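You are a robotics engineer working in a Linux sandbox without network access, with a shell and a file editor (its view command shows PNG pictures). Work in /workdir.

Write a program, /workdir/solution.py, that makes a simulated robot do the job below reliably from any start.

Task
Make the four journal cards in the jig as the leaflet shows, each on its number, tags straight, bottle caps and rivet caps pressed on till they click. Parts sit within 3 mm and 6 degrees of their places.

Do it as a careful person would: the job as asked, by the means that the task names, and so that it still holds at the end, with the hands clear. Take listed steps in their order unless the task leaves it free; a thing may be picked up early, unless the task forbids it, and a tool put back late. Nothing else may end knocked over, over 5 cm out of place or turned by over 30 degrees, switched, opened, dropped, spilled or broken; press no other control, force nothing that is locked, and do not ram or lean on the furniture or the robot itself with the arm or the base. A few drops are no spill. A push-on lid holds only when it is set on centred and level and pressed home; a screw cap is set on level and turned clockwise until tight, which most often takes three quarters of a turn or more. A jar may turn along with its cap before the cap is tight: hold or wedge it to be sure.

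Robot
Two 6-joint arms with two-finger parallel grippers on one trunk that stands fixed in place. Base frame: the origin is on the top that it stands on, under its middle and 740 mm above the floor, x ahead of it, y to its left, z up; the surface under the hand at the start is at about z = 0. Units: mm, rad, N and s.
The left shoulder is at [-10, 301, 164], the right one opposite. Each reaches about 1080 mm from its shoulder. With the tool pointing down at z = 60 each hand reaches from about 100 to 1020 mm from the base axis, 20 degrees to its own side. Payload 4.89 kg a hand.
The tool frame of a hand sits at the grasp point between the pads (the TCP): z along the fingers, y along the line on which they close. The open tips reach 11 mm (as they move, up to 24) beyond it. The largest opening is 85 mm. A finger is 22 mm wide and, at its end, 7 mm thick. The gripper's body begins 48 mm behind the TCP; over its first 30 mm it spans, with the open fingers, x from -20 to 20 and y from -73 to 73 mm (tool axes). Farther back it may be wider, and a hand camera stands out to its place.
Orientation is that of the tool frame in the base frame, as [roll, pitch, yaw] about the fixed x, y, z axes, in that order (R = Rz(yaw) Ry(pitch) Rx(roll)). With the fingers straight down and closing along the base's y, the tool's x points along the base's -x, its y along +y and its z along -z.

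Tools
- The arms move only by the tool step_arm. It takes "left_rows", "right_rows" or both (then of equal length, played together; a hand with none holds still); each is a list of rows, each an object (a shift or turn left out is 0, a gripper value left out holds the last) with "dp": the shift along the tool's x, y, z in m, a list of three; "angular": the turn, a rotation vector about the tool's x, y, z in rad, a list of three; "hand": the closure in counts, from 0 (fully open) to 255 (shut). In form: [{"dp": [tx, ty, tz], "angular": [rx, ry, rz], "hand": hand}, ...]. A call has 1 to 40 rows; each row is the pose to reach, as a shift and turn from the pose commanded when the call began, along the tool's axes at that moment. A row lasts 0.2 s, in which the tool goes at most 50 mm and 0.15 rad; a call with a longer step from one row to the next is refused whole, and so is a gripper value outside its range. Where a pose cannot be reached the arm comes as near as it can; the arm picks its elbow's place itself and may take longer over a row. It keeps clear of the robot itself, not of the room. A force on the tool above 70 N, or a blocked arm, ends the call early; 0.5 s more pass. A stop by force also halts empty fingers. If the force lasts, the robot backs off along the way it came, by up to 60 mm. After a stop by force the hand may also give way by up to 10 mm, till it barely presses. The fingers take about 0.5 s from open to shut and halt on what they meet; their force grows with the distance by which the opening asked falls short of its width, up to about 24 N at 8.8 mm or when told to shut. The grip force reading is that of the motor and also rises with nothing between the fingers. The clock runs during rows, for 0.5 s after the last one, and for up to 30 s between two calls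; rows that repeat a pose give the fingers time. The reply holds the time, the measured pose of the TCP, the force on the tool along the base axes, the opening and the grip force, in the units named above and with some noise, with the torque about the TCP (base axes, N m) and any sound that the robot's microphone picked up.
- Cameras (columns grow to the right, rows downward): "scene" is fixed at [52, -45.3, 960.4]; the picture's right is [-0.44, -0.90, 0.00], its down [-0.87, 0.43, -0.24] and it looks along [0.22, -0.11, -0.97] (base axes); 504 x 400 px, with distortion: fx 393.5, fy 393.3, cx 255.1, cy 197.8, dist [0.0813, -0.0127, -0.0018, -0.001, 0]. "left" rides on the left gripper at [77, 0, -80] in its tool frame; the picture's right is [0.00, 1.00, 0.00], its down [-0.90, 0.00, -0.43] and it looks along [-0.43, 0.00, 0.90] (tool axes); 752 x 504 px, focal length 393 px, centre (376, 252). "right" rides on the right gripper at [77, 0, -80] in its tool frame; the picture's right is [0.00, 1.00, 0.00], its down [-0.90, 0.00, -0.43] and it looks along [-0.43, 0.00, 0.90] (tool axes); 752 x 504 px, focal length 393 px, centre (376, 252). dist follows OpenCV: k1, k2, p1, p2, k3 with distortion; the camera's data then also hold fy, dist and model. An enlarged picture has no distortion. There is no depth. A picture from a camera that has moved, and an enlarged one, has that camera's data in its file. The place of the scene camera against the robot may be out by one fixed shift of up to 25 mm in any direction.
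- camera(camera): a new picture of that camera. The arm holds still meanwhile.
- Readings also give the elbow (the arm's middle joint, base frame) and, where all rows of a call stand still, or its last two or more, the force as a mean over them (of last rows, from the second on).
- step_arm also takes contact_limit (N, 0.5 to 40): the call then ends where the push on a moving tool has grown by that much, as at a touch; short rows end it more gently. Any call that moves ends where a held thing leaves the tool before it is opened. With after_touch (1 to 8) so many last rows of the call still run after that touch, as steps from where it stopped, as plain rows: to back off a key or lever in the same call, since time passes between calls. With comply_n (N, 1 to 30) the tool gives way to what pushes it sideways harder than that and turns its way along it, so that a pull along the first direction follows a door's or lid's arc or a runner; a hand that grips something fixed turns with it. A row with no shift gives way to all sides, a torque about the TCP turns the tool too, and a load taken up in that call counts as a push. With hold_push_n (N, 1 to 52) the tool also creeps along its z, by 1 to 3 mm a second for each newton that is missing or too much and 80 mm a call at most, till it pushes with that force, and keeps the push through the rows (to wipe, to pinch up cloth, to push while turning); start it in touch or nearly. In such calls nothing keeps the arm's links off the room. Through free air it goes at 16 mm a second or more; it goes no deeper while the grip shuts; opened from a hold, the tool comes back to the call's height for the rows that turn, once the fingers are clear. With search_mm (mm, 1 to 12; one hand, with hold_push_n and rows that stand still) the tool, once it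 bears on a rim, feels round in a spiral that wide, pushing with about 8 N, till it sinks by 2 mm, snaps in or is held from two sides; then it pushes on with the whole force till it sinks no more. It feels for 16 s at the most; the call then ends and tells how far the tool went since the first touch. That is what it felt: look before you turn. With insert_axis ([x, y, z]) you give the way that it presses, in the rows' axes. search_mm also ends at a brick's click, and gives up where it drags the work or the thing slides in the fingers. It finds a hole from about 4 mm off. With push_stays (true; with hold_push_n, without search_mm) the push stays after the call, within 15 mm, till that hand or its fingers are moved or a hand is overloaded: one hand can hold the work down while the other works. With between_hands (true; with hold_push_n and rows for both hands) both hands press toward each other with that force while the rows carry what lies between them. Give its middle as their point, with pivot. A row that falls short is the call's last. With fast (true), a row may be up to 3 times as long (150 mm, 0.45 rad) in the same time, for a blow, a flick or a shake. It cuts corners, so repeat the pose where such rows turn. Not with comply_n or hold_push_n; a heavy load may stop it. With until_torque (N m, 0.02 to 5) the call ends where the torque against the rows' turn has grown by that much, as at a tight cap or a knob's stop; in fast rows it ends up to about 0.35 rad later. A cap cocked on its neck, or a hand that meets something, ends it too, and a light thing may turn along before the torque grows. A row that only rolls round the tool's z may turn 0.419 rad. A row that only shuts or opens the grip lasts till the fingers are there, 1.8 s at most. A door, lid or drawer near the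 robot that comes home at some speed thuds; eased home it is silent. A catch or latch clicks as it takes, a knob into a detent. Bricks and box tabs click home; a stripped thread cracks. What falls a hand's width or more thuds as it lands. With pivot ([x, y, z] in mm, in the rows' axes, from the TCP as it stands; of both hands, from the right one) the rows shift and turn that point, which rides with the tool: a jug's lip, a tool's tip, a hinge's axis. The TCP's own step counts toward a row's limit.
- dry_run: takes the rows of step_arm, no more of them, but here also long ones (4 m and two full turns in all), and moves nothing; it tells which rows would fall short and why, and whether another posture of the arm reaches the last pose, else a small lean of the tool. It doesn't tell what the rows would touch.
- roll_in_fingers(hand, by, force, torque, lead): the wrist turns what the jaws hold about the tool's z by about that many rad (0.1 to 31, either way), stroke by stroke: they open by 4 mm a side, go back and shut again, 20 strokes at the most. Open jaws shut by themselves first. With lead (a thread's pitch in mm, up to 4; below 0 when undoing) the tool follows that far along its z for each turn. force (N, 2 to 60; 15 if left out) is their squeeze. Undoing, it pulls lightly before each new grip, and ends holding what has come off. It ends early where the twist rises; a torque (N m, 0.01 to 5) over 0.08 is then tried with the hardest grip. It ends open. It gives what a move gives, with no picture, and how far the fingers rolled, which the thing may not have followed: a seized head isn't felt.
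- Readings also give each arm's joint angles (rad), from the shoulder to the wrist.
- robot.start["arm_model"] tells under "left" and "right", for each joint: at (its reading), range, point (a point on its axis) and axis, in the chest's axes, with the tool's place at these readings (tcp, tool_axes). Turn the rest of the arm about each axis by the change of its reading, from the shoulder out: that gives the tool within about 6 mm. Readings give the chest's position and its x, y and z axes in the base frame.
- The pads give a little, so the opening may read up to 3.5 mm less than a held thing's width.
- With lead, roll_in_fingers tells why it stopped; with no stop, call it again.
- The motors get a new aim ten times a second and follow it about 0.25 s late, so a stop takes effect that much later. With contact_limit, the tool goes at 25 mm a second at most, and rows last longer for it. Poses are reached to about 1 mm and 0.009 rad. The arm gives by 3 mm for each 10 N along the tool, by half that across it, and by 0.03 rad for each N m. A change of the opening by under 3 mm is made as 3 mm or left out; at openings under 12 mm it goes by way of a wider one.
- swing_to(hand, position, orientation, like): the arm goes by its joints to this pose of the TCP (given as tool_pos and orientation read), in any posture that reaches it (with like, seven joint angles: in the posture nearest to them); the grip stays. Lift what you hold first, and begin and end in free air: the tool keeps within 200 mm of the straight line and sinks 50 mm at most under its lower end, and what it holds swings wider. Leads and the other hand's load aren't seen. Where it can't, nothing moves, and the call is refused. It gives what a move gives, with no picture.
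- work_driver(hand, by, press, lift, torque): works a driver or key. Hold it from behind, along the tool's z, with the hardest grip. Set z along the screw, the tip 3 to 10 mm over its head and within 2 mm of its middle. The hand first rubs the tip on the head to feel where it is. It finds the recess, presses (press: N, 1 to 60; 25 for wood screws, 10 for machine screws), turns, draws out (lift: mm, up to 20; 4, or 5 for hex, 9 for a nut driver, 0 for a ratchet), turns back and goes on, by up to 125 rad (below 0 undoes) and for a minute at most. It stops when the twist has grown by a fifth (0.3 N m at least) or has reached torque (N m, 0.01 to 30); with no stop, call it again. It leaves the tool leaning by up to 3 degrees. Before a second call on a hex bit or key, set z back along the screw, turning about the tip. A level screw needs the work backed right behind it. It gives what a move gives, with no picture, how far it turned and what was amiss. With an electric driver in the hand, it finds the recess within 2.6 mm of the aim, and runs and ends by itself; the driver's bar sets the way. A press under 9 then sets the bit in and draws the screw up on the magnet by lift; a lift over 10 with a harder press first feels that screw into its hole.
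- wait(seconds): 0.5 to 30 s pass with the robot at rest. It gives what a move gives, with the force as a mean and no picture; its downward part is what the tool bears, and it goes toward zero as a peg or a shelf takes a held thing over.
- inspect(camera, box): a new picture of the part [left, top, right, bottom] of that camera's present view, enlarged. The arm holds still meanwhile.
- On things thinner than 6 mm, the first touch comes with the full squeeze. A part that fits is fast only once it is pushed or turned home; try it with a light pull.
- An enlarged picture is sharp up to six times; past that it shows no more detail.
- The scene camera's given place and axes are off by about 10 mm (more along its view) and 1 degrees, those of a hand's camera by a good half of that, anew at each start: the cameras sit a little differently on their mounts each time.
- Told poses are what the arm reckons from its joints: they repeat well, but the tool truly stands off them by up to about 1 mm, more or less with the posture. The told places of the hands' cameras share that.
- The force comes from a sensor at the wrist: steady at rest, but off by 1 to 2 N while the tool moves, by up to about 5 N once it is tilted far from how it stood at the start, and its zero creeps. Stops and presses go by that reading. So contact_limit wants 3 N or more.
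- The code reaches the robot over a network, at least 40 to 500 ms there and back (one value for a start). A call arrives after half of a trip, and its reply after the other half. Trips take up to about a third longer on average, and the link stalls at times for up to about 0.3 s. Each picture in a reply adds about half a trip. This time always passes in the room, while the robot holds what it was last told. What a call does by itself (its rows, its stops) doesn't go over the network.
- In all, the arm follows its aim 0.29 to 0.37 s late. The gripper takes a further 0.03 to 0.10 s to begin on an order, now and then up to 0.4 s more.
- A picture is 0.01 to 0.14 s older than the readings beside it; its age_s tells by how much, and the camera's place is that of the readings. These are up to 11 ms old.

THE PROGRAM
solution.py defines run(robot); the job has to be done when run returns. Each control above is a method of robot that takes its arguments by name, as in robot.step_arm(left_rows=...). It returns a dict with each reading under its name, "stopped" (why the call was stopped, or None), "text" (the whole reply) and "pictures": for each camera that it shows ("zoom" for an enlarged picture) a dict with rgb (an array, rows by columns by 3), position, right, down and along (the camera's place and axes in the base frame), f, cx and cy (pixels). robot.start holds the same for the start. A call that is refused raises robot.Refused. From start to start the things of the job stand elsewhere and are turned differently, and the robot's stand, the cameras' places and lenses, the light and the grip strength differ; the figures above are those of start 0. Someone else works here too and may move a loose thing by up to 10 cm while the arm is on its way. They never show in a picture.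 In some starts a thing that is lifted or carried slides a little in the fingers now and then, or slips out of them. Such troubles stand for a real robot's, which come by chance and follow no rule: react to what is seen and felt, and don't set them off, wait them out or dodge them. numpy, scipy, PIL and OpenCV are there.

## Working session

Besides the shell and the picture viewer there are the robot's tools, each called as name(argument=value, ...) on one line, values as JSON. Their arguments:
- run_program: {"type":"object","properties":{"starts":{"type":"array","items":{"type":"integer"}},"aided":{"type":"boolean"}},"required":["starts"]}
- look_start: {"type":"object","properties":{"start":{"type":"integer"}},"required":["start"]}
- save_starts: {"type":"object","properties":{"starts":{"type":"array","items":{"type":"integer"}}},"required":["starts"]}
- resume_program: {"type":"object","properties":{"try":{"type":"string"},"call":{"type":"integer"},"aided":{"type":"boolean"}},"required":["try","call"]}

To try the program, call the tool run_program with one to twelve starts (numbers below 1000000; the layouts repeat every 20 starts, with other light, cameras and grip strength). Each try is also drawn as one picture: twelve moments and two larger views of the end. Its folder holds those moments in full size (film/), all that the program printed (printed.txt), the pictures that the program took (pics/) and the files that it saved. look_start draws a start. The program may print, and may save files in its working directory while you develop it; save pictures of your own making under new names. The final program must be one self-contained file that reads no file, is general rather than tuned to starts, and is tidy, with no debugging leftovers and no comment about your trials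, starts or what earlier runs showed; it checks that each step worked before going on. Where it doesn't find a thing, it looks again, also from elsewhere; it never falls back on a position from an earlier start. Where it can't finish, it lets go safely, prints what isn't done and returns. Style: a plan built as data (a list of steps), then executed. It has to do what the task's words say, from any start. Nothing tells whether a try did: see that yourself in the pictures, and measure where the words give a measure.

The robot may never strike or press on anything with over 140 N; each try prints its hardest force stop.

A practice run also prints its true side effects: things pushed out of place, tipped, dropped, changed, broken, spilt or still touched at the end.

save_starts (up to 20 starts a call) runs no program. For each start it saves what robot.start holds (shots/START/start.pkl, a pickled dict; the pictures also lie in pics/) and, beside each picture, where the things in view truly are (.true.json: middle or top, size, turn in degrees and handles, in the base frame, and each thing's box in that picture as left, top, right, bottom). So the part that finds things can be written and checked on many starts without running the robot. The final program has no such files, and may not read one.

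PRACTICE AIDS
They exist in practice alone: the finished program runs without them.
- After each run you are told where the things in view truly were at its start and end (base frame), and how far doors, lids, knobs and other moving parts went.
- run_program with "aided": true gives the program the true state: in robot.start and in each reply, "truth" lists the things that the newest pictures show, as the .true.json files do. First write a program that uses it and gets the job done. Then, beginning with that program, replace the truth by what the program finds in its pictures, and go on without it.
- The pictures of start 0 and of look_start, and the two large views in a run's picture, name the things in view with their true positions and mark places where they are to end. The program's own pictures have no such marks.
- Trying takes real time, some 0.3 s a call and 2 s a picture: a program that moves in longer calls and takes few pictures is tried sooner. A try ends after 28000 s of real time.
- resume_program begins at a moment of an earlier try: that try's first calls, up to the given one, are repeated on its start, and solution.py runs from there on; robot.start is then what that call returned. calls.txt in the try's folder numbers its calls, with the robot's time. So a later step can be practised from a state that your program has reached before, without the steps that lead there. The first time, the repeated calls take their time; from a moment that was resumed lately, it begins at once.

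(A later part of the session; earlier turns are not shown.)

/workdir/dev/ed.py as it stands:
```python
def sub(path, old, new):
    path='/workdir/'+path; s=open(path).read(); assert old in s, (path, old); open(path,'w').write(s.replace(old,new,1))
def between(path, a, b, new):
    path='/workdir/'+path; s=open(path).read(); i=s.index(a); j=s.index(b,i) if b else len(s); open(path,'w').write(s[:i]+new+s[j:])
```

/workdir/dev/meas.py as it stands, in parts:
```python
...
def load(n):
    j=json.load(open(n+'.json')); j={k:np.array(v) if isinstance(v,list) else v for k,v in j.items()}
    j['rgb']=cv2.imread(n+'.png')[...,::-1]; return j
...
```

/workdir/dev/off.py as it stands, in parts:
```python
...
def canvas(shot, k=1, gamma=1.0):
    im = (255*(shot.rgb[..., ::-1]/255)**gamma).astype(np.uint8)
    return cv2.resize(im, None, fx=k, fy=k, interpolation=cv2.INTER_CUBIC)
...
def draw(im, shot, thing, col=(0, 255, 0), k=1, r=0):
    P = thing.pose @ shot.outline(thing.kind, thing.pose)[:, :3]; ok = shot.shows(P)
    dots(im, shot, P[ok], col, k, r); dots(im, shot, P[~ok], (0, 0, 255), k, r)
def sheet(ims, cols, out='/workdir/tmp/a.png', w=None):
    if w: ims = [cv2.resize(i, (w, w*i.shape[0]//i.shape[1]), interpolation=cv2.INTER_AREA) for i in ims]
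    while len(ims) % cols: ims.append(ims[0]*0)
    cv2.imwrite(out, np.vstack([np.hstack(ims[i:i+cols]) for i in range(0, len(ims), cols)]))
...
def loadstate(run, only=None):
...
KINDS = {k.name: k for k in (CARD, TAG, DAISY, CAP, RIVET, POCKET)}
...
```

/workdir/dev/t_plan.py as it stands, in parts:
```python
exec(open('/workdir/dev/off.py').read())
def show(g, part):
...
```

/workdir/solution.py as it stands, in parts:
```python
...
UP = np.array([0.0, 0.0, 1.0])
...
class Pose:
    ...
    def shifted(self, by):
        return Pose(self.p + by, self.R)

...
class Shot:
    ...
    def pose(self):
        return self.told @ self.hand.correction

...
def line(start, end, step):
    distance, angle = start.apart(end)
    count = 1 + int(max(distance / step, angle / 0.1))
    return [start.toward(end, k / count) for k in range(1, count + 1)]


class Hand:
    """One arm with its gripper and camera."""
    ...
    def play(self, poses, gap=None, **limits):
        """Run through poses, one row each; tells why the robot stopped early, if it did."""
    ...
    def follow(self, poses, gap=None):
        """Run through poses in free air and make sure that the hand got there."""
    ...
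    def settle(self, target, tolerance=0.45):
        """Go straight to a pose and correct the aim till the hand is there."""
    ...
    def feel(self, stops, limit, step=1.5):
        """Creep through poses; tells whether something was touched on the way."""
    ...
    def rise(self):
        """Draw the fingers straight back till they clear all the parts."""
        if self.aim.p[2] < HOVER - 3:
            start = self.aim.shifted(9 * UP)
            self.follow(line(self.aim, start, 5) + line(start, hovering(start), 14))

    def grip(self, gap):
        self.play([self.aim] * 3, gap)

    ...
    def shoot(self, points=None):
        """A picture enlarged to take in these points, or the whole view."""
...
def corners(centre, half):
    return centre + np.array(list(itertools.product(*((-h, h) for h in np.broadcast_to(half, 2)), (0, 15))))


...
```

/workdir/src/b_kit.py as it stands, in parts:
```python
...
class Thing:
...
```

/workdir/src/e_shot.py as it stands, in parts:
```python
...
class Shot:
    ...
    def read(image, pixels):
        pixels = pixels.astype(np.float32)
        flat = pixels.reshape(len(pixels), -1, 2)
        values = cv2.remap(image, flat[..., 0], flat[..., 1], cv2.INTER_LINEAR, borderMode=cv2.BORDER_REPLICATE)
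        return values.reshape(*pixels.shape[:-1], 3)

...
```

```bash
cd /workdir && for k in 0 6 12 17 19 10 2; do echo "--- $k"; awk '/== (bottle cap|rivet)/{p=1} /== tag/{p=0} p' runs/021_start$k/log.txt | grep -E "==|heard|feel (4.5|20|28|36)|taken|choose" | sed -E 's/settled \[[^]]*\] [0-9]+//; s/cpu.*//' | awk '/==/{printf "\n%s %s:", $4, $NF} /choose/{l=$8} /taken/{printf " lean %s gap %s", l, $NF} /heard/{printf " SNAP"} /feel/{s=$0; sub(/.*feel /,"",s); gsub(/[][]/," ",s); n=split(s,a," "); printf " | %s %s dz %s z %s F %s", a[1], a[2], a[6], a[8], a[n]}' | cut -c1-230; echo; done
```

```text
--- 0

bottle 8: lean 6 gap 28.4 | 4.5 True dz 3.2 z 50.5 F 1. SNAP | 20 True dz 12.97 z 58.0 F 2.5
bottle 5: lean 0 gap 29.2 | 4.5 True dz 3.7 z 49.4 F 0.8 SNAP | 20 True dz 13.07 z 58.1 F 2.6
bottle 3: lean 0 gap 28.1 | 4.5 True dz 4.98 z 49.8 F 0.6 SNAP | 20 True dz 12.97 z 58.0 F 2.1
bottle 9: lean 0 gap 29.2 | 4.5 True dz 3.2 z 49.4 F 0.7 SNAP | 20 True dz 12.97 z 58.0 F 1.7
rivet 8: lean 0 gap 12.8 | 4.5 True dz 2.4 z 51.2 F 0.4 SNAP | 20 True dz 13.07 z 60.1 F 1.8
rivet 5: lean 0 gap 12.8 | 4.5 False dz 2.4 z 51.1 F 3.7 SNAP | 20 True dz 14.17 z 61.2 F 1.4
rivet 3: lean 0 gap 12.8 | 4.5 True dz 2.5 z 51.2 F 0.7 SNAP | 20 True dz 14.37 z 61.4 F 1.4
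rivet 9: lean 18 gap 12.4 | 4.5 True dz 2.59 z 53.6 F 0.2 SNAP | 20 True dz 14.17 z 61.2 F 2.

--- 6

bottle 8: lean 0 gap 28.3 | 4.5 True dz 3.6 z 49.4 F -0.2 SNAP | 20 True dz 12.87 z 57.9 F 2.7
bottle 5: lean 0 gap 28.3 | 4.5 True dz 6.66 z 49.3 F 0.9 | 4.5 True dz 6.56 z 49.2 F 0.7 | 4.5 True dz 6.76 z 49.4 F 0.6 | 4.5 True dz 6.46 z 49.1 F 0.9 | 4.5 True dz 6.46 z 49.1 F 0.7 | 4.5 True dz 6.76 z 49.4 F 0.6 | 4.5 True d
bottle 3: lean 18 gap 29.2 | 4.5 True dz 3.1 z 51.6 F 1.4 SNAP | 20 True dz 12.77 z 57.8 F 2.6
bottle 9: lean 0 gap 28.1 | 4.5 True dz 6.96 z 49.2 F 0.8 | 4.5 True dz 6.96 z 49.2 F 1.3 | 4.5 True dz 7.16 z 49.4 F 0.8 | 4.5 True dz 7.06 z 49.3 F 0.7 | 4.5 True dz 6.96 z 49.2 F 0.8 | 4.5 True dz 7.91 z 49.3 F 1.4 | 4.5 True d
rivet 8: lean 0 gap 12.9 | 4.5 True dz 2.64 z 54.6 F 0.7 lean 0 gap 14.5 | 4.5 True dz 6. z 50.9 F 0.8 | 4.5 True dz 6. z 50.9 F 0.8 | 4.5 True dz 6.2 z 51.1 F 0.9 | 4.5 True dz 6.5 z 51.4 F 0.7 | 4.5 True dz 6.1 z 51.0 F 1.3 | 4.
rivet 5: lean 0 gap 12.9 | 4.5 False dz 2.5 z 50.8 F 4.3 SNAP | 20 True dz 13.77 z 60.8 F 2.6
rivet 3: lean 0 gap 12.9 | 4.5 False dz 1.1 z 49.7 F 2.8 SNAP | 20 True dz 12.57 z 59.6 F 2.
rivet 9: lean 12 gap 12.9 | 4.5 True dz 5.38 z 56.4 F 0.8 | 4.5 True dz 5.4 z 56.4 F 1. | 4.5 True dz 5.22 z 56.2 F 1.1 lean 0 gap 14.0 | 4.5 True dz 4.73 z 51.0 F 1.1 SNAP | 20 True dz 13.47 z 60.5 F 2.9

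--- 12

bottle 8: lean 6 gap 28.3 | 4.5 True dz 3.19 z 50.4 F 1.5 SNAP | 20 True dz 12.37 z 57.4 F 3.1
bottle 5: lean 0 gap 29.0 | 4.5 True dz 3.4 z 48.8 F 1.1 SNAP | 20 True dz 12.47 z 57.5 F 2.8
bottle 3: lean 0 gap 28.3 | 4.5 True dz 3.1 z 49.0 F 0.9 SNAP | 20 True dz 12.67 z 57.7 F 2.7
bottle 9: lean 0 gap 29.0 | 4.5 True dz 3.7 z 48.9 F 0.7 SNAP | 20 True dz 12.17 z 57.2 F 2.2
rivet 8: lean 0 gap 12.9 | 4.5 True dz 4.27 z 51.1 F 0.7 SNAP | 20 True dz 12.37 z 59.4 F 2.1
rivet 5: lean 24 gap 12.9 | 4.5 True dz 5.09 z 56.8 F 0.7 SNAP | 20 True dz 13.77 z 60.8 F -0.7
rivet 3: lean 0 gap 12.9 | 4.5 True dz 2.69 z 50.7 F 1.4 SNAP | 20 True dz 13.77 z 60.8 F 2.7
rivet 9: lean 24 gap 12.2 | 4.5 True dz 3.29 z 53.5 F 1.5 SNAP | 20 True dz 13.57 z 60.6 F 3.2

--- 17

bottle 8: lean 6 gap 28.4 | 4.5 True dz 2.8 z 50.4 F 0.6 SNAP | 20 True dz 12.97 z 58.0 F 2.9
bottle 5: lean 0 gap 29.2 | 4.5 True dz 2.9 z 49.3 F 0.3 SNAP | 20 True dz 13.17 z 58.2 F 2.7
bottle 3: lean 0 gap 28.4 | 4.5 True dz 3. z 49.4 F 0.8 SNAP | 20 True dz 12.97 z 58.0 F 2.
bottle 9: lean 0 gap 29.2 | 4.5 True dz 2.7 z 49.4 F 0.9 SNAP | 20 True dz 12.97 z 58.0 F 2.
rivet 8: lean 0 gap 12.8 | 4.5 True dz 3. z 52.1 F 1.2 SNAP | 20 True dz 12.97 z 60.0 F 2.3
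rivet 5: lean 0 gap 12.8 | 4.5 True dz 2.8 z 51.6 F 1.2 SNAP | 20 True dz 14.37 z 61.4 F 2.2
rivet 3: lean 30 gap 12.4 | 4.5 True dz 5.76 z 26.3 F 0.3 lean 0 gap 12.4 | 4.5 True dz 2.5 z 51.2 F 1.1 SNAP | 20 True dz 13.07 z 60.1 F 1.6
rivet 9: lean 18 gap 12.8 | 4.5 True dz 3.89 z 55.4 F -0.4 SNAP | 20 True dz 12.97 z 60.0 F 2.

--- 19

bottle 8:
FAILED missing:
bottle 5: lean 6 gap 29.2 | 4.5 True dz 3.4 z 50.8 F 0.9 SNAP | 20 True dz 13.27 z 58.3 F 3.4
bottle 3: lean 0 gap 28.4 | 4.5 True dz 3. z 49.8 F 1. SNAP | 20 True dz 13.17 z 58.2 F 2.8
bottle 9: lean 0 gap 28.4 | 4.5 True dz 3.5 z 50.0 F 1. SNAP | 20 True dz 13.37 z 58.4 F 2.4
rivet 8:
FAILED missing:
rivet 5: lean 0 gap 13.0 | 4.5 True dz 2.6 z 51.7 F 1.6 SNAP | 20 True dz 13.27 z 60.3 F 3.7
rivet 3: lean 53 gap 13.0 | 4.5 True dz 6.2 z 23.9 F 0.4 lean 0 gap 12.2 | 4.5 True dz 4.03 z 51.8 F 1.9 SNAP | 20 True dz 14.57 z 61.6 F 3.8
rivet 9: lean 12 gap 13.0 | 4.5 True dz 8.66 z 56.0 F 2.7 | 4.5 True dz 8.46 z 55.8 F 1.9 | 4.5 True dz 8.66 z 56.0 F 2.2 | 4.5 True dz 8.57 z 55.9 F 2.9 | 4.5 True dz 8.49 z 55.8 F 2.4 | 4.5 True dz 8.4 z 55.7 F 2.4 | 4.5 True dz

--- 10

bottle 8: lean 0 gap 29.3 | 4.5 True dz 4.3 z 49.5 F 1.1 SNAP | 20 True dz 12.97 z 58.0 F 3.1
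bottle 5: lean 0 gap 28.4 | 4.5 True dz 4.84 z 49.5 F 1. SNAP | 20 True dz 12.97 z 58.0 F 3.4
bottle 3: lean 6 gap 28.4 | 4.5 True dz 3.97 z 50.3 F 1.7 SNAP | 20 True dz 12.97 z 58.0 F 3.2
bottle 9: lean 0 gap 29.3 | 4.5 True dz 3.1 z 49.6 F 0.7 SNAP | 20 True dz 13.07 z 58.1 F 2.8
rivet 8: lean 0 gap 12.7 | 4.5 True dz 2.5 z 51.2 F 1.4 SNAP | 20 True dz 12.57 z 59.6 F 2.9
rivet 5:
FAILED way:
rivet 3:
FAILED way:
rivet 9:
FAILED way:

--- 2

bottle 8: lean 6 gap 28.5 | 4.5 True dz 4.79 z 50.2 F -0.1 SNAP | 20 True dz 12.77 z 57.8 F 2.3
bottle 5: lean 0 gap 29.2 | 4.5 True dz 3.1 z 49.3 F 0.3 SNAP | 20 True dz 12.87 z 57.9 F 1.9
bottle 3: lean 0 gap 28.5 | 4.5 True dz 3.2 z 49.3 F 0.1 SNAP | 20 True dz 12.77 z 57.8 F 1.9
bottle 9: lean 0 gap 29.2 | 4.5 True dz 4.48 z 49.6 F 0.8 SNAP | 20 True dz 12.67 z 57.7 F 2.
rivet 8: lean 0 gap 12.9 | 4.5 True dz 2.5 z 51.7 F 1.3 SNAP | 20 True dz 13.07 z 60.1 F 1.9
rivet 5: lean 24 gap 13.3 | 4.5 True dz 6.01 z 57.1 F -0.2 | 4.5 True dz 6.02 z 57.1 F -0.9 | 4.5 True dz 6.82 z 57.1 F -0.4 | 4.5 True dz 6.92 z 57.2 F -0.5 | 4.5 True dz 7.01 z 57.3 F -0.6 | 4.5 True dz 6.92 z 57.2 F -0.3 | 4.5 
FAILED place:
rivet 3: lean 0 gap 12.9 | 4.5 True dz 7.81 z 53.8 F -0.7 | 4.5 True dz 7.81 z 53.8 F -0.5 | 4.5 True dz 7.8 z 53.8 F -0.3 | 4.5 True dz 7.9 z 53.9 F -0.4 | 4.5 True dz 7.8 z 53.8 F -0.4 | 4.5 True dz 7.8 z 53.8 F -0.8 | 4.5 True 
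rivet 9:
FAILED cap:
```

```bash
cd /workdir && sed -n '445,458p' runs/021_start0/calls.txt | cut -c1-400
```

```text
445 729.4 s inspect
446 731.0 s step_arm
447 731.1 s inspect
448 732.7 s step_arm
449 735.9 s step_arm
450 737.9 s step_arm
451 739.7 s step_arm
452 739.7 s inspect
453 741.2 s step_arm
454 742.6 s step_arm
455 745.5 s step_arm
456 747.1 s step_arm
457 750.4 s step_arm
458 750.5 s inspect
```

```bash
cd /workdir && cat > dev/x_head.py <<'E'

np.set_printoptions(precision=2, suppress=True, linewidth=200)
def setup(robot, side, start=0):
    import pickle
    st = pickle.load(open(f'/workdir/shots/{start}/start.pkl', 'rb')) if 'arm_model' not in robot.start else robot.start
    class R:
        Refused = robot.Refused
        start = {**st, **{k: v for k, v in robot.start.items() if k != 'pictures'}}
        def step_arm(s, **k):
            r = robot.step_arm(**k); s.last = r
            print('   ', r[f'{side}_tool_pos'], 'F', r[f'{side}_force'], 'gap', r[f'{side}_finger_gap'], r.get('heard', ''), (r['stopped'] or '')[:60]); return r
        def inspect(s, **k):
            r = robot.inspect(**k); s.last = r; return r
    rb = R(); return Hand(rb, side), rb
def truth(hand, name, p):
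    hand.shoot(corners(np.array(p, float), 25))
    for t in hand.robot.last.get('truth', []):
        if name in t['name'] and np.linalg.norm(np.array(t['centre']) - p) < 30: print('TRUE', t['name'], t['centre'], t['yaw'], t.get('tilt'), t['foot_top_z'])
E
cat > dev/x1.py <<'E'
def run(robot):
    h, rb = setup(robot, 'left')
    p = [367, -226, 33]
    tool = Pose(np.array([367.2, -226.2, 60.0]), h.pose.R)
    truth(h, 'rivet', p)
    for f in (28, 38):
        h.follow(line(h.aim, tool.shifted(6*UP), 10), 0)
        print('press', f); h.feel([tool.shifted(-25*UP)], f)
        h.rise(); h.grip(30); truth(h, 'rivet', p)
    print('pull'); h.grip(21); h.settle(tool.shifted(-6*UP)); h.grip(5)
    for k in range(4): h.play([h.aim.shifted(1.2*UP)]*3)
    h.grip(21); h.rise(); truth(h, 'rivet', p)
E
cat > xb.sh <<'E'
#!/bin/bash
cd /workdir; cat src/*.py dev/x_head.py dev/$1.py > solution.py; python -c "import solution"
E
chmod +x xb.sh; ./xb.sh x1
```

```text
(no output)
```

resume_program(try="021_start0", call=452, aided=true)

```text
start 0: the program crashed; ended at 740 s after 0 calls; force stops 0; side effects: none; picture: runs/022_start0/film.png
truly, at the start (base frame, mm): number eight card middle [284.0, 146.0, 23.0], turned -83.0 degrees; yellow daisy middle [316.0, -337.0, 19.0], turned -90.0 degrees; wish tag middle [353.0, 143.0, 19.0], turned -83.0 degrees; number five card middle [198.0, 136.0, 23.0], turned -83.0 degrees; white daisy middle [452.0, -337.0, 19.0], turned -90.0 degrees; wish tag middle [363.0, 54.0, 19.0], turned -83.0 degrees; number three card middle [297.0, 35.0, 23.0], turned -83.0 degrees; orange daisy middle [248.0, -337.0, 19.0], turned -90.0 degrees; wish tag middle [402.0, 149.0, 19.0], turned -83.0 degrees; number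 nine card middle [211.0, 25.0, 23.0], turned -83.0 degrees; pink daisy middle [384.0, -337.0, 19.0], turned -90.0 degrees; wish tag middle [413.0, 60.0, 19.0], turned -83.0 degrees; navy bottle cap middle [248.0, -403.0, 19.0], turned -90.0 degrees; brass rivet cap middle [285.0, -440.0, 14.0], turned -152.0 degrees; navy bottle cap middle [316.0, -403.0, 19.0], turned -90.0 degrees; brass rivet cap middle [290.0, -507.0, 5.0], turned -166.0 degrees
truly, at the end (base frame, mm): number eight card middle [382.0, -104.0, 26.0], turned -90.0 degrees; yellow daisy middle [381.0, -84.0, 25.0], turned -89.0 degrees; wish tag middle [274.0, -236.0, 25.0], turned -91.0 degrees; number five card middle [382.0, -215.0, 26.0], turned -90.0 degrees; white daisy middle [382.0, -195.0, 25.0], turned -89.0 degrees; wish tag middle [367.0, -238.0, 25.0], turned -91.0 degrees; number three card middle [289.0, -105.0, 26.0], turned -90.0 degrees; orange daisy middle [289.0, -84.0, 25.0], turned -89.0 degrees; wish tag middle [366.0, -127.0, 25.0], turned -94.0 degrees; number nine card middle [290.0, -214.0, 26.0], turned -90.0 degrees; pink daisy middle [289.0, -194.0, 25.0], turned -89.0 degrees; wish tag middle [275.0, -127.0, 25.0], turned -88.0 degrees; navy bottle cap middle [290.0, -194.0, 30.0], turned -87.0 degrees; brass rivet cap middle [367.0, -226.0, 33.0], turned 117.0 degrees; navy bottle cap middle [289.0, -85.0, 30.0], turned -89.0 degrees; brass rivet cap middle [290.0, -507.0, 5.0], turned -166.0 degrees
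Traceback (most recent call last):
  File "solution.py", line 1730, in run
    h, rb = setup(robot, 'left')
            ~~~~~^^^^^^^^^^^^^^^
  File "solution.py", line 1724, in setup
    rb = R(); return Hand(rb, side), rb
                     ~~~~^^^^^^^^^^
  File "solution.py", line 723, in __init__
    self.lens = robot.start['pictures'][side]
                ~~~~~~~~~~~~~~~~~~~~~~~^^^^^^
KeyError: 'left'
```

```bash
cd /workdir && python - <<'E'
exec(open('dev/ed.py').read())
between('dev/x_head.py', "    import pickle", "        def step_arm", """    print(list(robot.start))
    class R:
        Refused = robot.Refused
        start = {**robot.start, 'pictures': {side: robot.camera(camera=side)['pictures'][side]}}
""")
sub('dev/x_head.py', "    rb = R(); return", "    rb = R(); rb.start.update({k: v for k, v in robot.wait(seconds=0.5).items() if k != 'pictures'}); return")
E
./xb.sh x1
```

```text
(no output)
```

resume_program(try="021_start0", call=452, aided=true)

```text
start 0: the program ran to its end; ended at 773 s after 24 calls; force stops 0; side effects: none; picture: runs/023_start0/film.png
truly, at the start (base frame, mm): number eight card middle [284.0, 146.0, 23.0], turned -83.0 degrees; yellow daisy middle [316.0, -337.0, 19.0], turned -90.0 degrees; wish tag middle [353.0, 143.0, 19.0], turned -83.0 degrees; number five card middle [198.0, 136.0, 23.0], turned -83.0 degrees; white daisy middle [452.0, -337.0, 19.0], turned -90.0 degrees; wish tag middle [363.0, 54.0, 19.0], turned -83.0 degrees; number three card middle [297.0, 35.0, 23.0], turned -83.0 degrees; orange daisy middle [248.0, -337.0, 19.0], turned -90.0 degrees; wish tag middle [402.0, 149.0, 19.0], turned -83.0 degrees; number nine card middle [211.0, 25.0, 23.0], turned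 -83.0 degrees; pink daisy middle [384.0, -337.0, 19.0], turned -90.0 degrees; wish tag middle [413.0, 60.0, 19.0], turned -83.0 degrees; navy bottle cap middle [248.0, -403.0, 19.0], turned -90.0 degrees; brass rivet cap middle [285.0, -440.0, 14.0], turned -152.0 degrees; navy bottle cap middle [316.0, -403.0, 19.0], turned -90.0 degrees; brass rivet cap middle [290.0, -507.0, 5.0], turned -166.0 degrees
truly, at the end (base frame, mm): number eight card middle [382.0, -104.0, 26.0], turned -90.0 degrees; yellow daisy middle [381.0, -84.0, 25.0], turned -89.0 degrees; wish tag middle [274.0, -236.0, 25.0], turned -91.0 degrees; number five card middle [381.0, -214.0, 26.0], turned -90.0 degrees; white daisy middle [382.0, -194.0, 25.0], turned -89.0 degrees; wish tag middle [366.0, -238.0, 25.0], turned -91.0 degrees; number three card middle [289.0, -105.0, 26.0], turned -90.0 degrees; orange daisy middle [289.0, -84.0, 25.0], turned -89.0 degrees; wish tag middle [366.0, -127.0, 25.0], turned -94.0 degrees; number nine card middle [290.0, -214.0, 26.0], turned -90.0 degrees; pink daisy middle [289.0, -194.0, 25.0], turned -89.0 degrees; wish tag middle [275.0, -127.0, 25.0], turned -88.0 degrees; navy bottle cap middle [290.0, -194.0, 30.0], turned -87.0 degrees; brass rivet cap middle [366.0, -225.0, 33.0], turned 117.0 degrees; navy bottle cap middle [289.0, -85.0, 30.0], turned -89.0 degrees; brass rivet cap middle [290.0, -507.0, 5.0], turned -166.0 degrees
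['stopped', 'text', 'time_s', 'left_tool_pos', 'left_orientation', 'left_force', 'left_moment', 'left_finger_gap', 'left_finger_force', 'left_joint angles', 'left_elbow', 'right_tool_pos', 'right_orientation', 'right_force', 'right_moment', 'right_finger_gap', 'right_finger_force', 'right_joint angles', 'right_elbow', 'chest position', 'chest axes', '4.50 times; it has an f, cx and cy of its own', 'truth', 'pictures', 'arm_model']
TRUE brass rivet cap [367.0, -226.0, 33.0] 117.0 0 [28.0, 38.0]
    [366.9, -226.7, 66.0] F [-0.5, -0.4, -0.5] gap 0.0  
press 28
    [367.1, -227.1, 61.2] F [-0.3, 1.1, 1.6] gap 0.0  stopped in row 14 (left hand): the force on the tool changed
    [366.7, -226.8, 81.3] F [-0.2, -0.3, -1.3] gap 0.0  
    [366.7, -226.8, 81.3] F [-0.2, -0.5, -1.2] gap 30.1  
TRUE brass rivet cap [367.0, -226.0, 33.0] 117.0 0 [28.0, 38.0]
    [366.9, -226.9, 65.0] F [0.0, 0.0, -0.6] gap 0.0  
press 38
    [367.2, -227.3, 61.2] F [-0.9, 1.1, 2.1] gap 0.0  stopped in row 17 (left hand): the force on the tool changed
    [366.9, -226.8, 80.8] F [-0.3, -0.3, -1.2] gap 0.0  
    [366.9, -226.8, 80.8] F [-0.2, -0.2, -1.4] gap 30.1  
TRUE brass rivet cap [367.0, -226.0, 33.0] 117.0 0 [28.0, 38.0]
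pull
    [366.9, -226.8, 80.8] F [-0.3, -0.3, -1.1] gap 20.9  
    [367.2, -226.8, 52.9] F [0.0, -0.1, -0.9] gap 20.9  
    [367.4, -226.1, 53.8] F [-0.1, 0.0, -0.7] gap 20.9  
    [366.9, -226.1, 53.9] F [-0.6, -0.4, -0.7] gap 12.8  
    [367.1, -225.9, 54.7] F [-0.3, -0.4, -1.2] gap 12.8  
    [367.2, -226.1, 55.7] F [-0.3, -0.1, -1.2] gap 12.8  
    [367.1, -225.9, 57.2] F [-0.6, -0.5, -1.0] gap 12.8  
    [367.0, -226.1, 58.1] F [-0.1, -0.5, -1.6] gap 12.8  
    [367.0, -226.1, 58.0] F [-0.2, -0.6, -1.1] gap 21.2  
    [366.9, -225.6, 81.6] F [-0.3, -0.3, -1.4] gap 21.2  
TRUE brass rivet cap [366.0, -225.0, 33.0] 117.0 0 [28.0, 38.0]
```

```bash
cd /workdir && echo ---3; grep -n -m1 -B14 -A3 "no free way" runs/021_start3/log.txt | cut -c1-250; echo ---10;  grep -n -m1 -B14 -A3 "no free way" runs/021_start10/log.txt | cut -c1-250; echo ---19; sed -n '1,16p' runs/021_start19/log.txt | cut -c1-250
```

```text
---3
89-[243 409s]   gauge d_tool [ 0.59 -0.22 -0.06] rot [0.15 0.   1.44] shares [0.89] shot 72 carried [381.86 -79.62  64.18] yaw -91.4 tilt 1.3  TRUE navy bottle cap [316.0, -403.0, 19.0] yaw -90.0 tilt 0
90-[247 416s]   feel 4.5 True settled [-0.42  0.07  0.18] 3 end [-0.42 -0.03  8.08] z 50.0 F [-1.   0.1  0.5]
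91-[249 417s]   gauge d_tool [-0.36  0.15  0.04] rot [0.06 0.   0.56] shares [0.85] shot 73 carried [379.88 -80.65  64.29] yaw -90.4 tilt 1.4  TRUE navy bottle cap [316.0, -403.0, 19.0] yaw -90.0 tilt 0
92-[251 421s]   feel 4.5 True settled [-0.31 -0.17 -0.21] 1 end [-0.31 -0.17  7.99] z 49.9 F [-0.9  0.2  0.8]
93-[253 423s]   gauge d_tool [ 0.31 -0.09 -3.75] rot [-0.09  0.01  0.34] shares [0.48, 0.87] shot 74 carried [380.71 -78.87  67.89] yaw -90.2 tilt 1.4  TRUE navy bottle cap [316.0, -403.0, 19.0] yaw -90.0 tilt 0
94-[256 427s]   feel 4.5 True settled [-0.27  0.01  1.89] 2 end [-0.37  0.01 11.59] z 49.8 F [-0.7  0.2  1.6]
95-[259 430s] !! TROUBLE Trouble the bottle cap does not go down into its place | gap 28.1 at [381.1 -85.4  82.6]
96-[259 430s]   landing [ 452.51 -401.48   18.94] yaw -44.5 tilt 0.0
97-[262 446s]   feel 4.5 True settled [-0.2  -0.15  0.14] 1 end [-0.6  -0.15  6.34] z 33.1 F [-0.7 -0.8  0.9]
98-[268 456s]   locate True bottle cap [ 452.58 -401.86   14.42] yaw -44.8 tilt 4.3 was [ 451.95 -401.64   19.27] shares [0.42, 0.58, 0.38, 0.35, 0.42, 0.59] shots [76, 77]  TRUE navy bottle cap [316.0, -403.0, 19.0] yaw -90.0 tilt 0
99-[268 456s]   choose left cost -0.8 lean 4 cam up yaw 15 depth -2.1  direct [ 452.58 -401.86   14.42] cpu 0.1
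100-[272 461s]   locate True bottle cap [ 452.6  -401.33   15.  ] yaw -43.2 tilt 0.0 was [ 452.58 -401.86   14.42] shares [0.67, 0.77, 0.68] shots [78, 79]  TRUE navy bottle cap [316.0, -403.0, 19.0] yaw -90.0 tilt 0
101-[278 470s]   feel 4 False settled [ 0.3   0.73 -0.19] 5 end [-0.    0.33 -0.19] z 36.6 F [-0.9  0.1  0.2]
102-[280 474s]   taken gap 29.7
103:[280 474s] !! TROUBLE Trouble the left arm has no free way | gap 29.7 at [ 452.9 -400.7   82.3]
104-[280 474s]   landing [470.   -82.28   1.92] yaw -30.0 tilt 0.0
105-[280 474s] !! TROUBLE Trouble the left arm has no free way | gap 29.7 at [ 452.9 -400.7   82.3]
106-[280 474s]   landing [470.   -82.28   1.92] yaw -30.0 tilt 0.0
---10
167-[424 847s]   locate True rivet cap [ 495.62 -531.82   -0.  ] yaw -3.7 tilt 0.0 was [ 495.95 -531.04    4.  ] shares [0.96, 0.48, 0.47, 0.53, 0.49, 0.51] shots [112, 113]  TRUE brass rivet cap [495.0, -532.0, 5.0] yaw 148.0 tilt 0
168-[424 847s]   choose right cost -1.0 lean 0 cam down yaw 176 depth -0.0 grounded direct [ 495.62 -531.82   -0.  ] cpu 0.1
169-[429 854s]   locate True rivet cap [ 495.25 -531.85   -0.  ] yaw -2.5 tilt 0.0 was [ 495.62 -531.82   -0.  ] shares [0.95, 0.55, 0.49, 0.53, 0.61, 0.66] shots [114, 115]  TRUE brass rivet cap [495.0, -532.0, 5.0] yaw 148.0 tilt 0
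170-[435 866s]   feel 4 True settled [ 1.05  0.55 -0.19] 5 end [0.95 0.55 3.71] z 24.0 F [ 0.  -0.3  1. ]
171-[438 872s]   taken gap 12.7
172-[443 879s]   base card 8 [ 381.95 -404.4    20.  ] yaw -90.0 tilt 0.0 moved [0.09 0.07 0.  ] share 0.8 shots [116, 117]
173-[443 879s]   gauge d_tool [ 0.04  0.64 -0.  ] rot [-0.   -0.   -0.63] shares [0.78] shot 117 carried [ 367.2  -415.11   57.7 ] yaw -89.6 tilt 0.4  TRUE brass rivet cap [367.0, -415.0, 63.0] yaw 60.0 tilt 0
174-[446 887s]   feel 4.5 True settled [-0.05 -0.4   0.2 ] 2 end [ 0.05 -0.4   2.5 ] z 51.2 F [ 0.3 -0.2  1.4]
175-[449 890s]   seated True [-0.1   0.16  1.9 ] yaw 0.2 tilt 0.0 share 0.9 shot 118  TRUE brass rivet cap [367.0, -416.0, 33.0] yaw 60.0 tilt 0
176-[453 899s]    heard snap
177-[453 899s]   feel 20 True settled [-0.46  0.41  0.17] 2 end [ 0.04  0.41 12.57] z 59.6 F [ 0.1 -0.3  2.9]
178-[454 901s] == rivet cap on card 5
179-[458 907s]   locate True rivet cap [ 636.85 -728.19   -0.  ] yaw -0.0 tilt 0.0 was [ 635.65 -727.89    4.  ] shares [0.89, 0.42, 0.35, 0.45, 0.47, 0.36] shots [119, 120]  TRUE brass rivet cap [423.0, -769.0, 14.0] yaw 41.0 tilt 0
180-[458 907s]   choose right cost 2.3 lean 0 cam down yaw 150 depth -0.0 grounded direct [ 636.85 -728.19   -0.  ] cpu 0.2
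181:[460 913s] !! TROUBLE Trouble the right arm has no free way | gap 20.9 at [ 639.9 -729.3  192.1]
182-[460 913s]   choose right cost 2.1 lean 0 cam down yaw 150 depth -0.0 grounded direct [ 636.85 -728.19   -0.  ] cpu 0.2
183-[462 916s] !! TROUBLE Trouble the right arm has no free way | gap 20.9 at [ 640.1 -729.4  192. ]
184-[462 916s]   choose right cost 2.1 lean 0 cam down yaw 150 depth -0.0 grounded direct [ 636.85 -728.19   -0.  ] cpu 0.2
---19
[21 40s] align right True [-0.88 -0.35  4.46] [-0.61  0.12  6.76] [ 335.61 -159.37   12.  ] yaw -90.0 tilt 0.0
[36 71s] align left True [4.6  3.18 2.77] [-7.65  6.23  8.46] [ 335.61 -159.37   12.  ] yaw -90.0 tilt 0.0
[38 77s] back wall 725.6513048013453 side [ 399.   -536.37    0.  ] leaflet [ 520.92 -124.24    0.  ] shot 15
[58 108s] survey [4, 4, 4, 4, 4] [[479.0, -479.0], [511.0, -417.0], [600.0, -398.0], [150.0, -124.0]]
[58 108s] == card 8
[58 108s]   choose left cost -0.6 lean 0 cam down yaw -93 depth -3.5  direct [338.  147.5  17. ] cpu 0.0
[62 126s]   locate False card 3 [338.56 146.99  17.  ] yaw -92.5 tilt 0.0 was [338.  147.5  17. ] shares [0.83, 0.92, 0.15, 0.36, 0.83, 0.92] shots [26, 27]  TRUE number eight card [338.0, 146.0, 23.0] yaw -93.0 tilt 0
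[62 126s] !! TROUBLE Trouble the card 3 is not where it was | gap 68.4 at [338.  147.2  82.2]
[92 190s]   search found card 8 [335.76 148.68  12.  ] yaw -92.5 tilt 0.0  TRUE number eight card [338.0, 146.0, 23.0] yaw -93.0 tilt 0 shot 42
[96 195s]   locate True card 8 [338.31 147.34  17.  ] yaw -92.6 tilt 0.0 was [335.76 148.68  12.  ] shares [0.81, 0.81, 0.39] shots [43, 44]  TRUE number eight card [338.0, 146.0, 23.0] yaw -93.0 tilt 0
[96 195s]   choose left cost -0.4 lean 0 cam up yaw -93 depth -3.5  direct [338.31 147.34  17.  ] cpu 0.0
[101 206s]   locate False card 9 [338.56 147.09  17.  ] yaw -92.5 tilt 0.0 was [338.31 147.34  17.  ] shares [0.91, 0.85, 0.31, 0.33, 0.9, 0.84] shots [45, 46]  TRUE number eight card [338.0, 146.0, 23.0] yaw -93.0 tilt 0
[101 206s] !! TROUBLE Trouble the card 9 is not where it was | gap 68.4 at [338.1 147.1  82.5]
[131 260s]   search found card 8 [339.47 148.68  12.  ] yaw -92.5 tilt 0.0  TRUE number eight card [338.0, 146.0, 23.0] yaw -93.0 tilt 0 shot 61
[135 265s]   locate True card 8 [338.44 147.36  17.  ] yaw -92.5 tilt 0.0 was [339.47 148.68  12.  ] shares [0.77, 0.78, 0.77] shots [62, 63]  TRUE number eight card [338.0, 146.0, 23.0] yaw -93.0 tilt 0
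[135 265s]   choose left cost -0.7 lean 0 cam up yaw -93 depth -3.5  direct [338.44 147.36  17.  ] cpu 0.0
```

```bash
cd /workdir && cat > dev/v.py <<'E'
# view shots: v.py RUN idx,idx,... [cols]
exec(open('/workdir/dev/off.py').read())
run = sys.argv[1]; idx = [int(i) for i in sys.argv[2].split(',')]
st, hands, shots = loadstate(run, idx)
ims = []
for i in idx:
    s = shots[i]; im = canvas(s).copy()
    if len(sys.argv) <= 4:
        last = {}
        for name, sh, slack, p, R, r, who in st['fits']:
            if i in sh and name in KINDS and (name not in last or who in ('rest',) or r > last[name][2]): last[name] = (p, R, r)
        for name, (p, R, r) in last.items(): draw(im, s, Thing(KINDS[name], Pose(p, R)))
    cv2.putText(im, str(i), (8, 28), 0, 0.9, (0, 255, 255), 2); ims.append(im)
sheet(ims, int(sys.argv[3]) if len(sys.argv) > 3 else 2, w=600 if len(idx) > 2 else None)
E
python dev/v.py 021_start19 26,27,45,46
```

```text
(no output)
```

View /workdir/tmp/a.png

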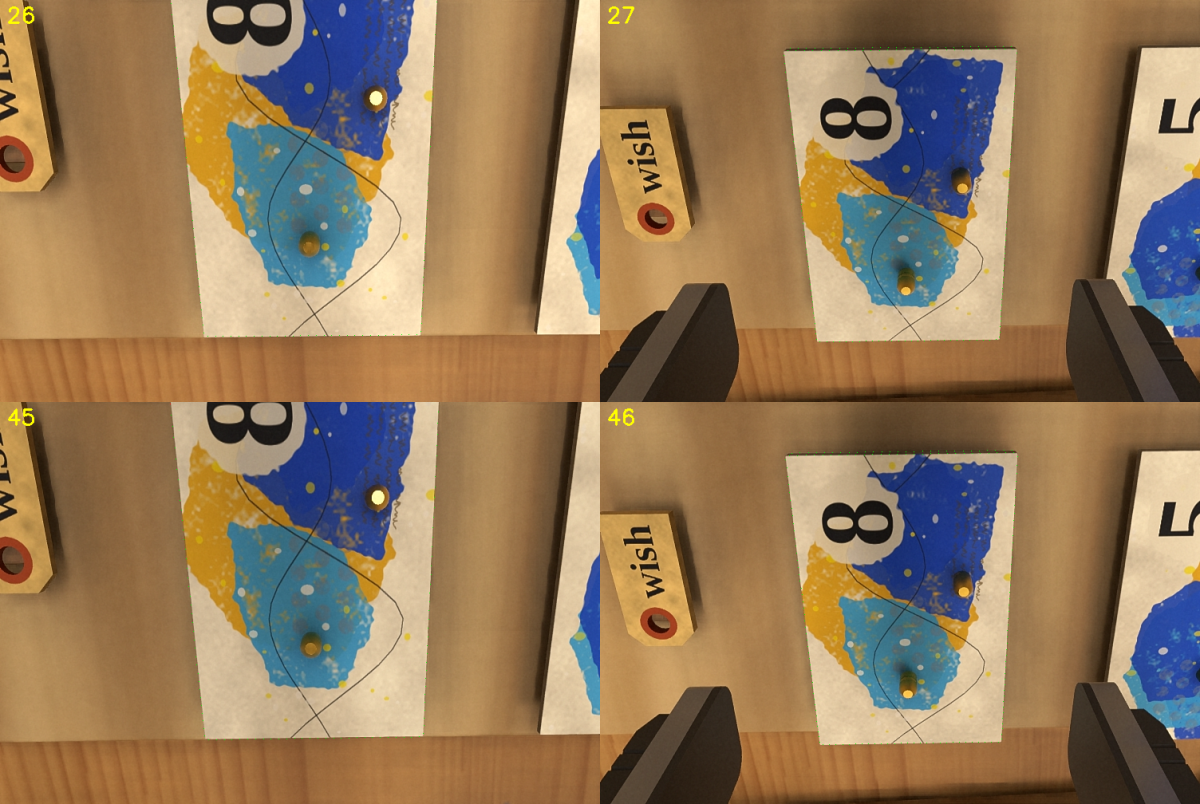

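```bash
cd /workdir && sed -n '/== bottle cap on card 8/,/TROUBLE/p' runs/021_start3/log.txt | cut -c1-230 | head -12; echo ---6;  sed -n '/== card 9/,/== daisy/p' runs/021_start6/log.txt | cut -c1-250;  sed -n '/== bottle cap on card 5/,/TROUBLE/p' runs/021_start6/log.txt | cut -c1-230 | head -10; grep -E "base card 9|== " runs/021_start6/log.txt | cut -c1-200 | grep -B1 base
```

```text
[218 372s] == bottle cap on card 8
[218 372s]   choose left cost 1.4 lean 6 cam down yaw 75 depth -1.8  direct [ 452.51 -401.48   15.  ] cpu 0.1
[222 378s]   locate True bottle cap [ 451.52 -401.45   15.  ] yaw -90.6 tilt 0.0 was [ 452.51 -401.48   15.  ] shares [0.82, 0.82, 0.66] shots [66, 67]  TRUE navy bottle cap [316.0, -403.0, 19.0] yaw -90.0 tilt 0
[224 383s]   feel 4 False settled [-0.18 -0.05 -0.45] 1 end [-0.67  0.05  0.09] z 37.9 F [-0.9  0.   0. ]
[226 386s]   taken gap 28.1
[230 392s]   base card 8 [ 380.74 -102.28   20.  ] yaw -89.7 tilt 0.0 moved [-0.36  0.58  0.  ] share 0.84 shots [68, 69]
[230 392s]   gauge d_tool [-0.32 -1.23 -5.47] rot [ 0.05  1.21 -0.55] shares [0.28, 0.88] shot 69 carried [380.94 -79.16  64.18] yaw -89.0 tilt 1.3  TRUE navy bottle cap [316.0, -403.0, 19.0] yaw -90.0 tilt 0
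[232 396s]   feel 4.5 True settled [ 0.04  0.11 -0.12] 1 end [ 0.14 -0.09  8.08] z 50.0 F [-0.7  0.1  0.7]
[234 397s]   gauge d_tool [ 0.32  0.13 -0.03] rot [0.08 0.   0.83] shares [0.9] shot 70 carried [381.07 -79.69  64.28] yaw -90.4 tilt 1.3  TRUE navy bottle cap [316.0, -403.0, 19.0] yaw -90.0 tilt 0
[237 402s]   feel 4.5 True settled [ 0.37 -0.2   0.58] 2 end [ 0.07 -0.2   7.98] z 49.9 F [-0.7 -0.2  0.7]
[239 404s]   gauge d_tool [-0.33  0.24  0.03] rot [0.05 0.   0.54] shares [0.87] shot 71 carried [381.37 -80.14  64.39] yaw -90.5 tilt 1.3  TRUE navy bottle cap [316.0, -403.0, 19.0] yaw -90.0 tilt 0
[241 408s]   feel 4.5 True settled [-0.43  0.14 -0.31] 1 end [-0.13  0.04  7.79] z 49.7 F [-1.   0.   0.3]
---6
[119 232s] == card 9
[119 232s]   choose left cost 0.9 lean 0 cam down yaw 90 depth -3.5  direct [137.32  31.56  17.  ] cpu 0.0
[123 236s]   locate True card 9 [136.95  31.71  17.  ] yaw -89.5 tilt 0.0 was [137.32  31.56  17.  ] shares [0.49, 0.58, 0.13, 0.42, 0.5, 0.23] shots [41, 42]  TRUE number nine card [137.0, 31.0, 23.0] yaw -90.0 tilt 0
[126 243s]   feel 4 False settled [ 0.15 -0.31  0.42] 2 end [-0.05 -0.41 -0.28] z 32.9 F [ 0.2 -0.1  0.3]
[128 247s]   taken gap 55.9
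[132 252s]   base pocket 9 [ 289.19 -213.33   12.  ] yaw -90.0 tilt 0.0 moved [-0.57  1.47 -0.  ] share 0.98 shots [43, 44]
[132 252s]   gauge d_tool [-0.35  0.53  0.  ] rot [ 0.   -0.    0.45] shares [0.68] shot 44 carried [ 290.81 -215.47   65.6 ] yaw -90.4 tilt 0.2  TRUE number nine card [290.0, -216.0, 72.0] yaw -90.0 tilt 2
[138 265s]   feel 4.5 False settled [ 0.89 -0.7   0.7 ] 5 end [ 0.29 -0.5   1.9 ] z 36.4 F [-1.6  0.6  1.9]
[141 268s]   seated True [ 0.29  0.14 -0.  ] yaw 0.3 tilt 0.0 share 0.99 shot 45  TRUE number nine card [289.0, -215.0, 26.0] yaw -90.0 tilt 0
[141 268s] == daisy on card 8
[241 429s] == bottle cap on card 5
[241 429s]   choose left cost -0.9 lean 0 cam down yaw 49 depth -1.8  direct [ 314.64 -399.44   15.  ] cpu 0.1
[245 435s]   locate True bottle cap [ 314.1  -399.99   15.  ] yaw -85.7 tilt 0.0 was [ 314.64 -399.44   15.  ] shares [0.69, 0.7, 0.73] shots [71, 72]  TRUE navy bottle cap [246.0, -406.0, 19.0] yaw -86.0 tilt 0
[247 440s]   feel 4 False settled [ 0.4  -0.01 -0.49] 1 end [ 0.6  -0.01 -0.89] z 35.9 F [-0.5  0.1 -0.4]
[249 444s]   taken gap 28.3
[253 449s]   base card 5 [ 381.32 -213.44   20.  ] yaw -90.1 tilt 0.0 moved [ 0.31 -0.58 -0.  ] share 0.62 shots [73, 74]
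[253 449s]   gauge d_tool [ 1.2   0.27 -2.86] rot [-1.36 -1.11  0.03] shares [0.5, 0.92] shot 74 carried [ 382.45 -192.01   63.26] yaw -89.7 tilt 1.6  TRUE navy bottle cap [246.0, -406.0, 19.0] yaw -86.0 tilt 0
[256 454s]   feel 4.5 True settled [ 0.41  0.13 -0.04] 2 end [ 0.71 -0.17  6.66] z 49.3 F [-0.5 -0.2  0.9]
[258 456s]   gauge d_tool [0.36 0.29 0.  ] rot [ 0.01 -0.01 -3.77] shares [0.9] shot 75 carried [ 382.   -192.86   63.66] yaw -86.0 tilt 1.6  TRUE navy bottle cap [246.0, -406.0, 19.0] yaw -86.0 tilt 0
[260 460s]   feel 4.5 True settled [ 0.22  0.21 -0.34] 1 end [ 0.12 -0.29  6.56] z 49.2 F [-0.3 -0.3  0.7]
[197 357s] == daisy on card 9
[211 378s]   base card 9 [ 289.27 -213.72   20.  ] yaw -89.7 tilt 0.0 moved [-0.07 -0.09  0.  ] share 0.92 shots [63, 64]
--
[344 613s] == bottle cap on card 9
[360 636s]   base card 9 [ 289.74 -214.17   20.  ] yaw -89.8 tilt 0.0 moved [ 0.47 -0.46  0.  ] share 0.71 shots [95, 96]
[406 722s]   base card 9 [ 289.29 -213.87   20.  ] yaw -89.8 tilt 0.0 moved [-0.45  0.31  0.  ] share 0.58 shots [107, 108]
--
[531 931s] == tag on card 9
[543 949s]   base card 9 [ 289.54 -213.54   20.  ] yaw -89.8 tilt 0.0 moved [ 0.26  0.33 -0.  ] share 0.84 shots [139, 140]
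--
[721 1250s] == rivet cap on card 9
[772 1342s]   base card 9 [ 290.31 -213.97   20.  ] yaw -89.9 tilt 0.0 moved [ 0.77 -0.43  0.  ] share 0.68 shots [194, 195]
[809 1413s]   base card 9 [ 292.25 -213.78   20.  ] yaw -89.1 tilt 0.0 moved [1.93 0.19 0.  ] share 0.47 shots [205, 206]
```

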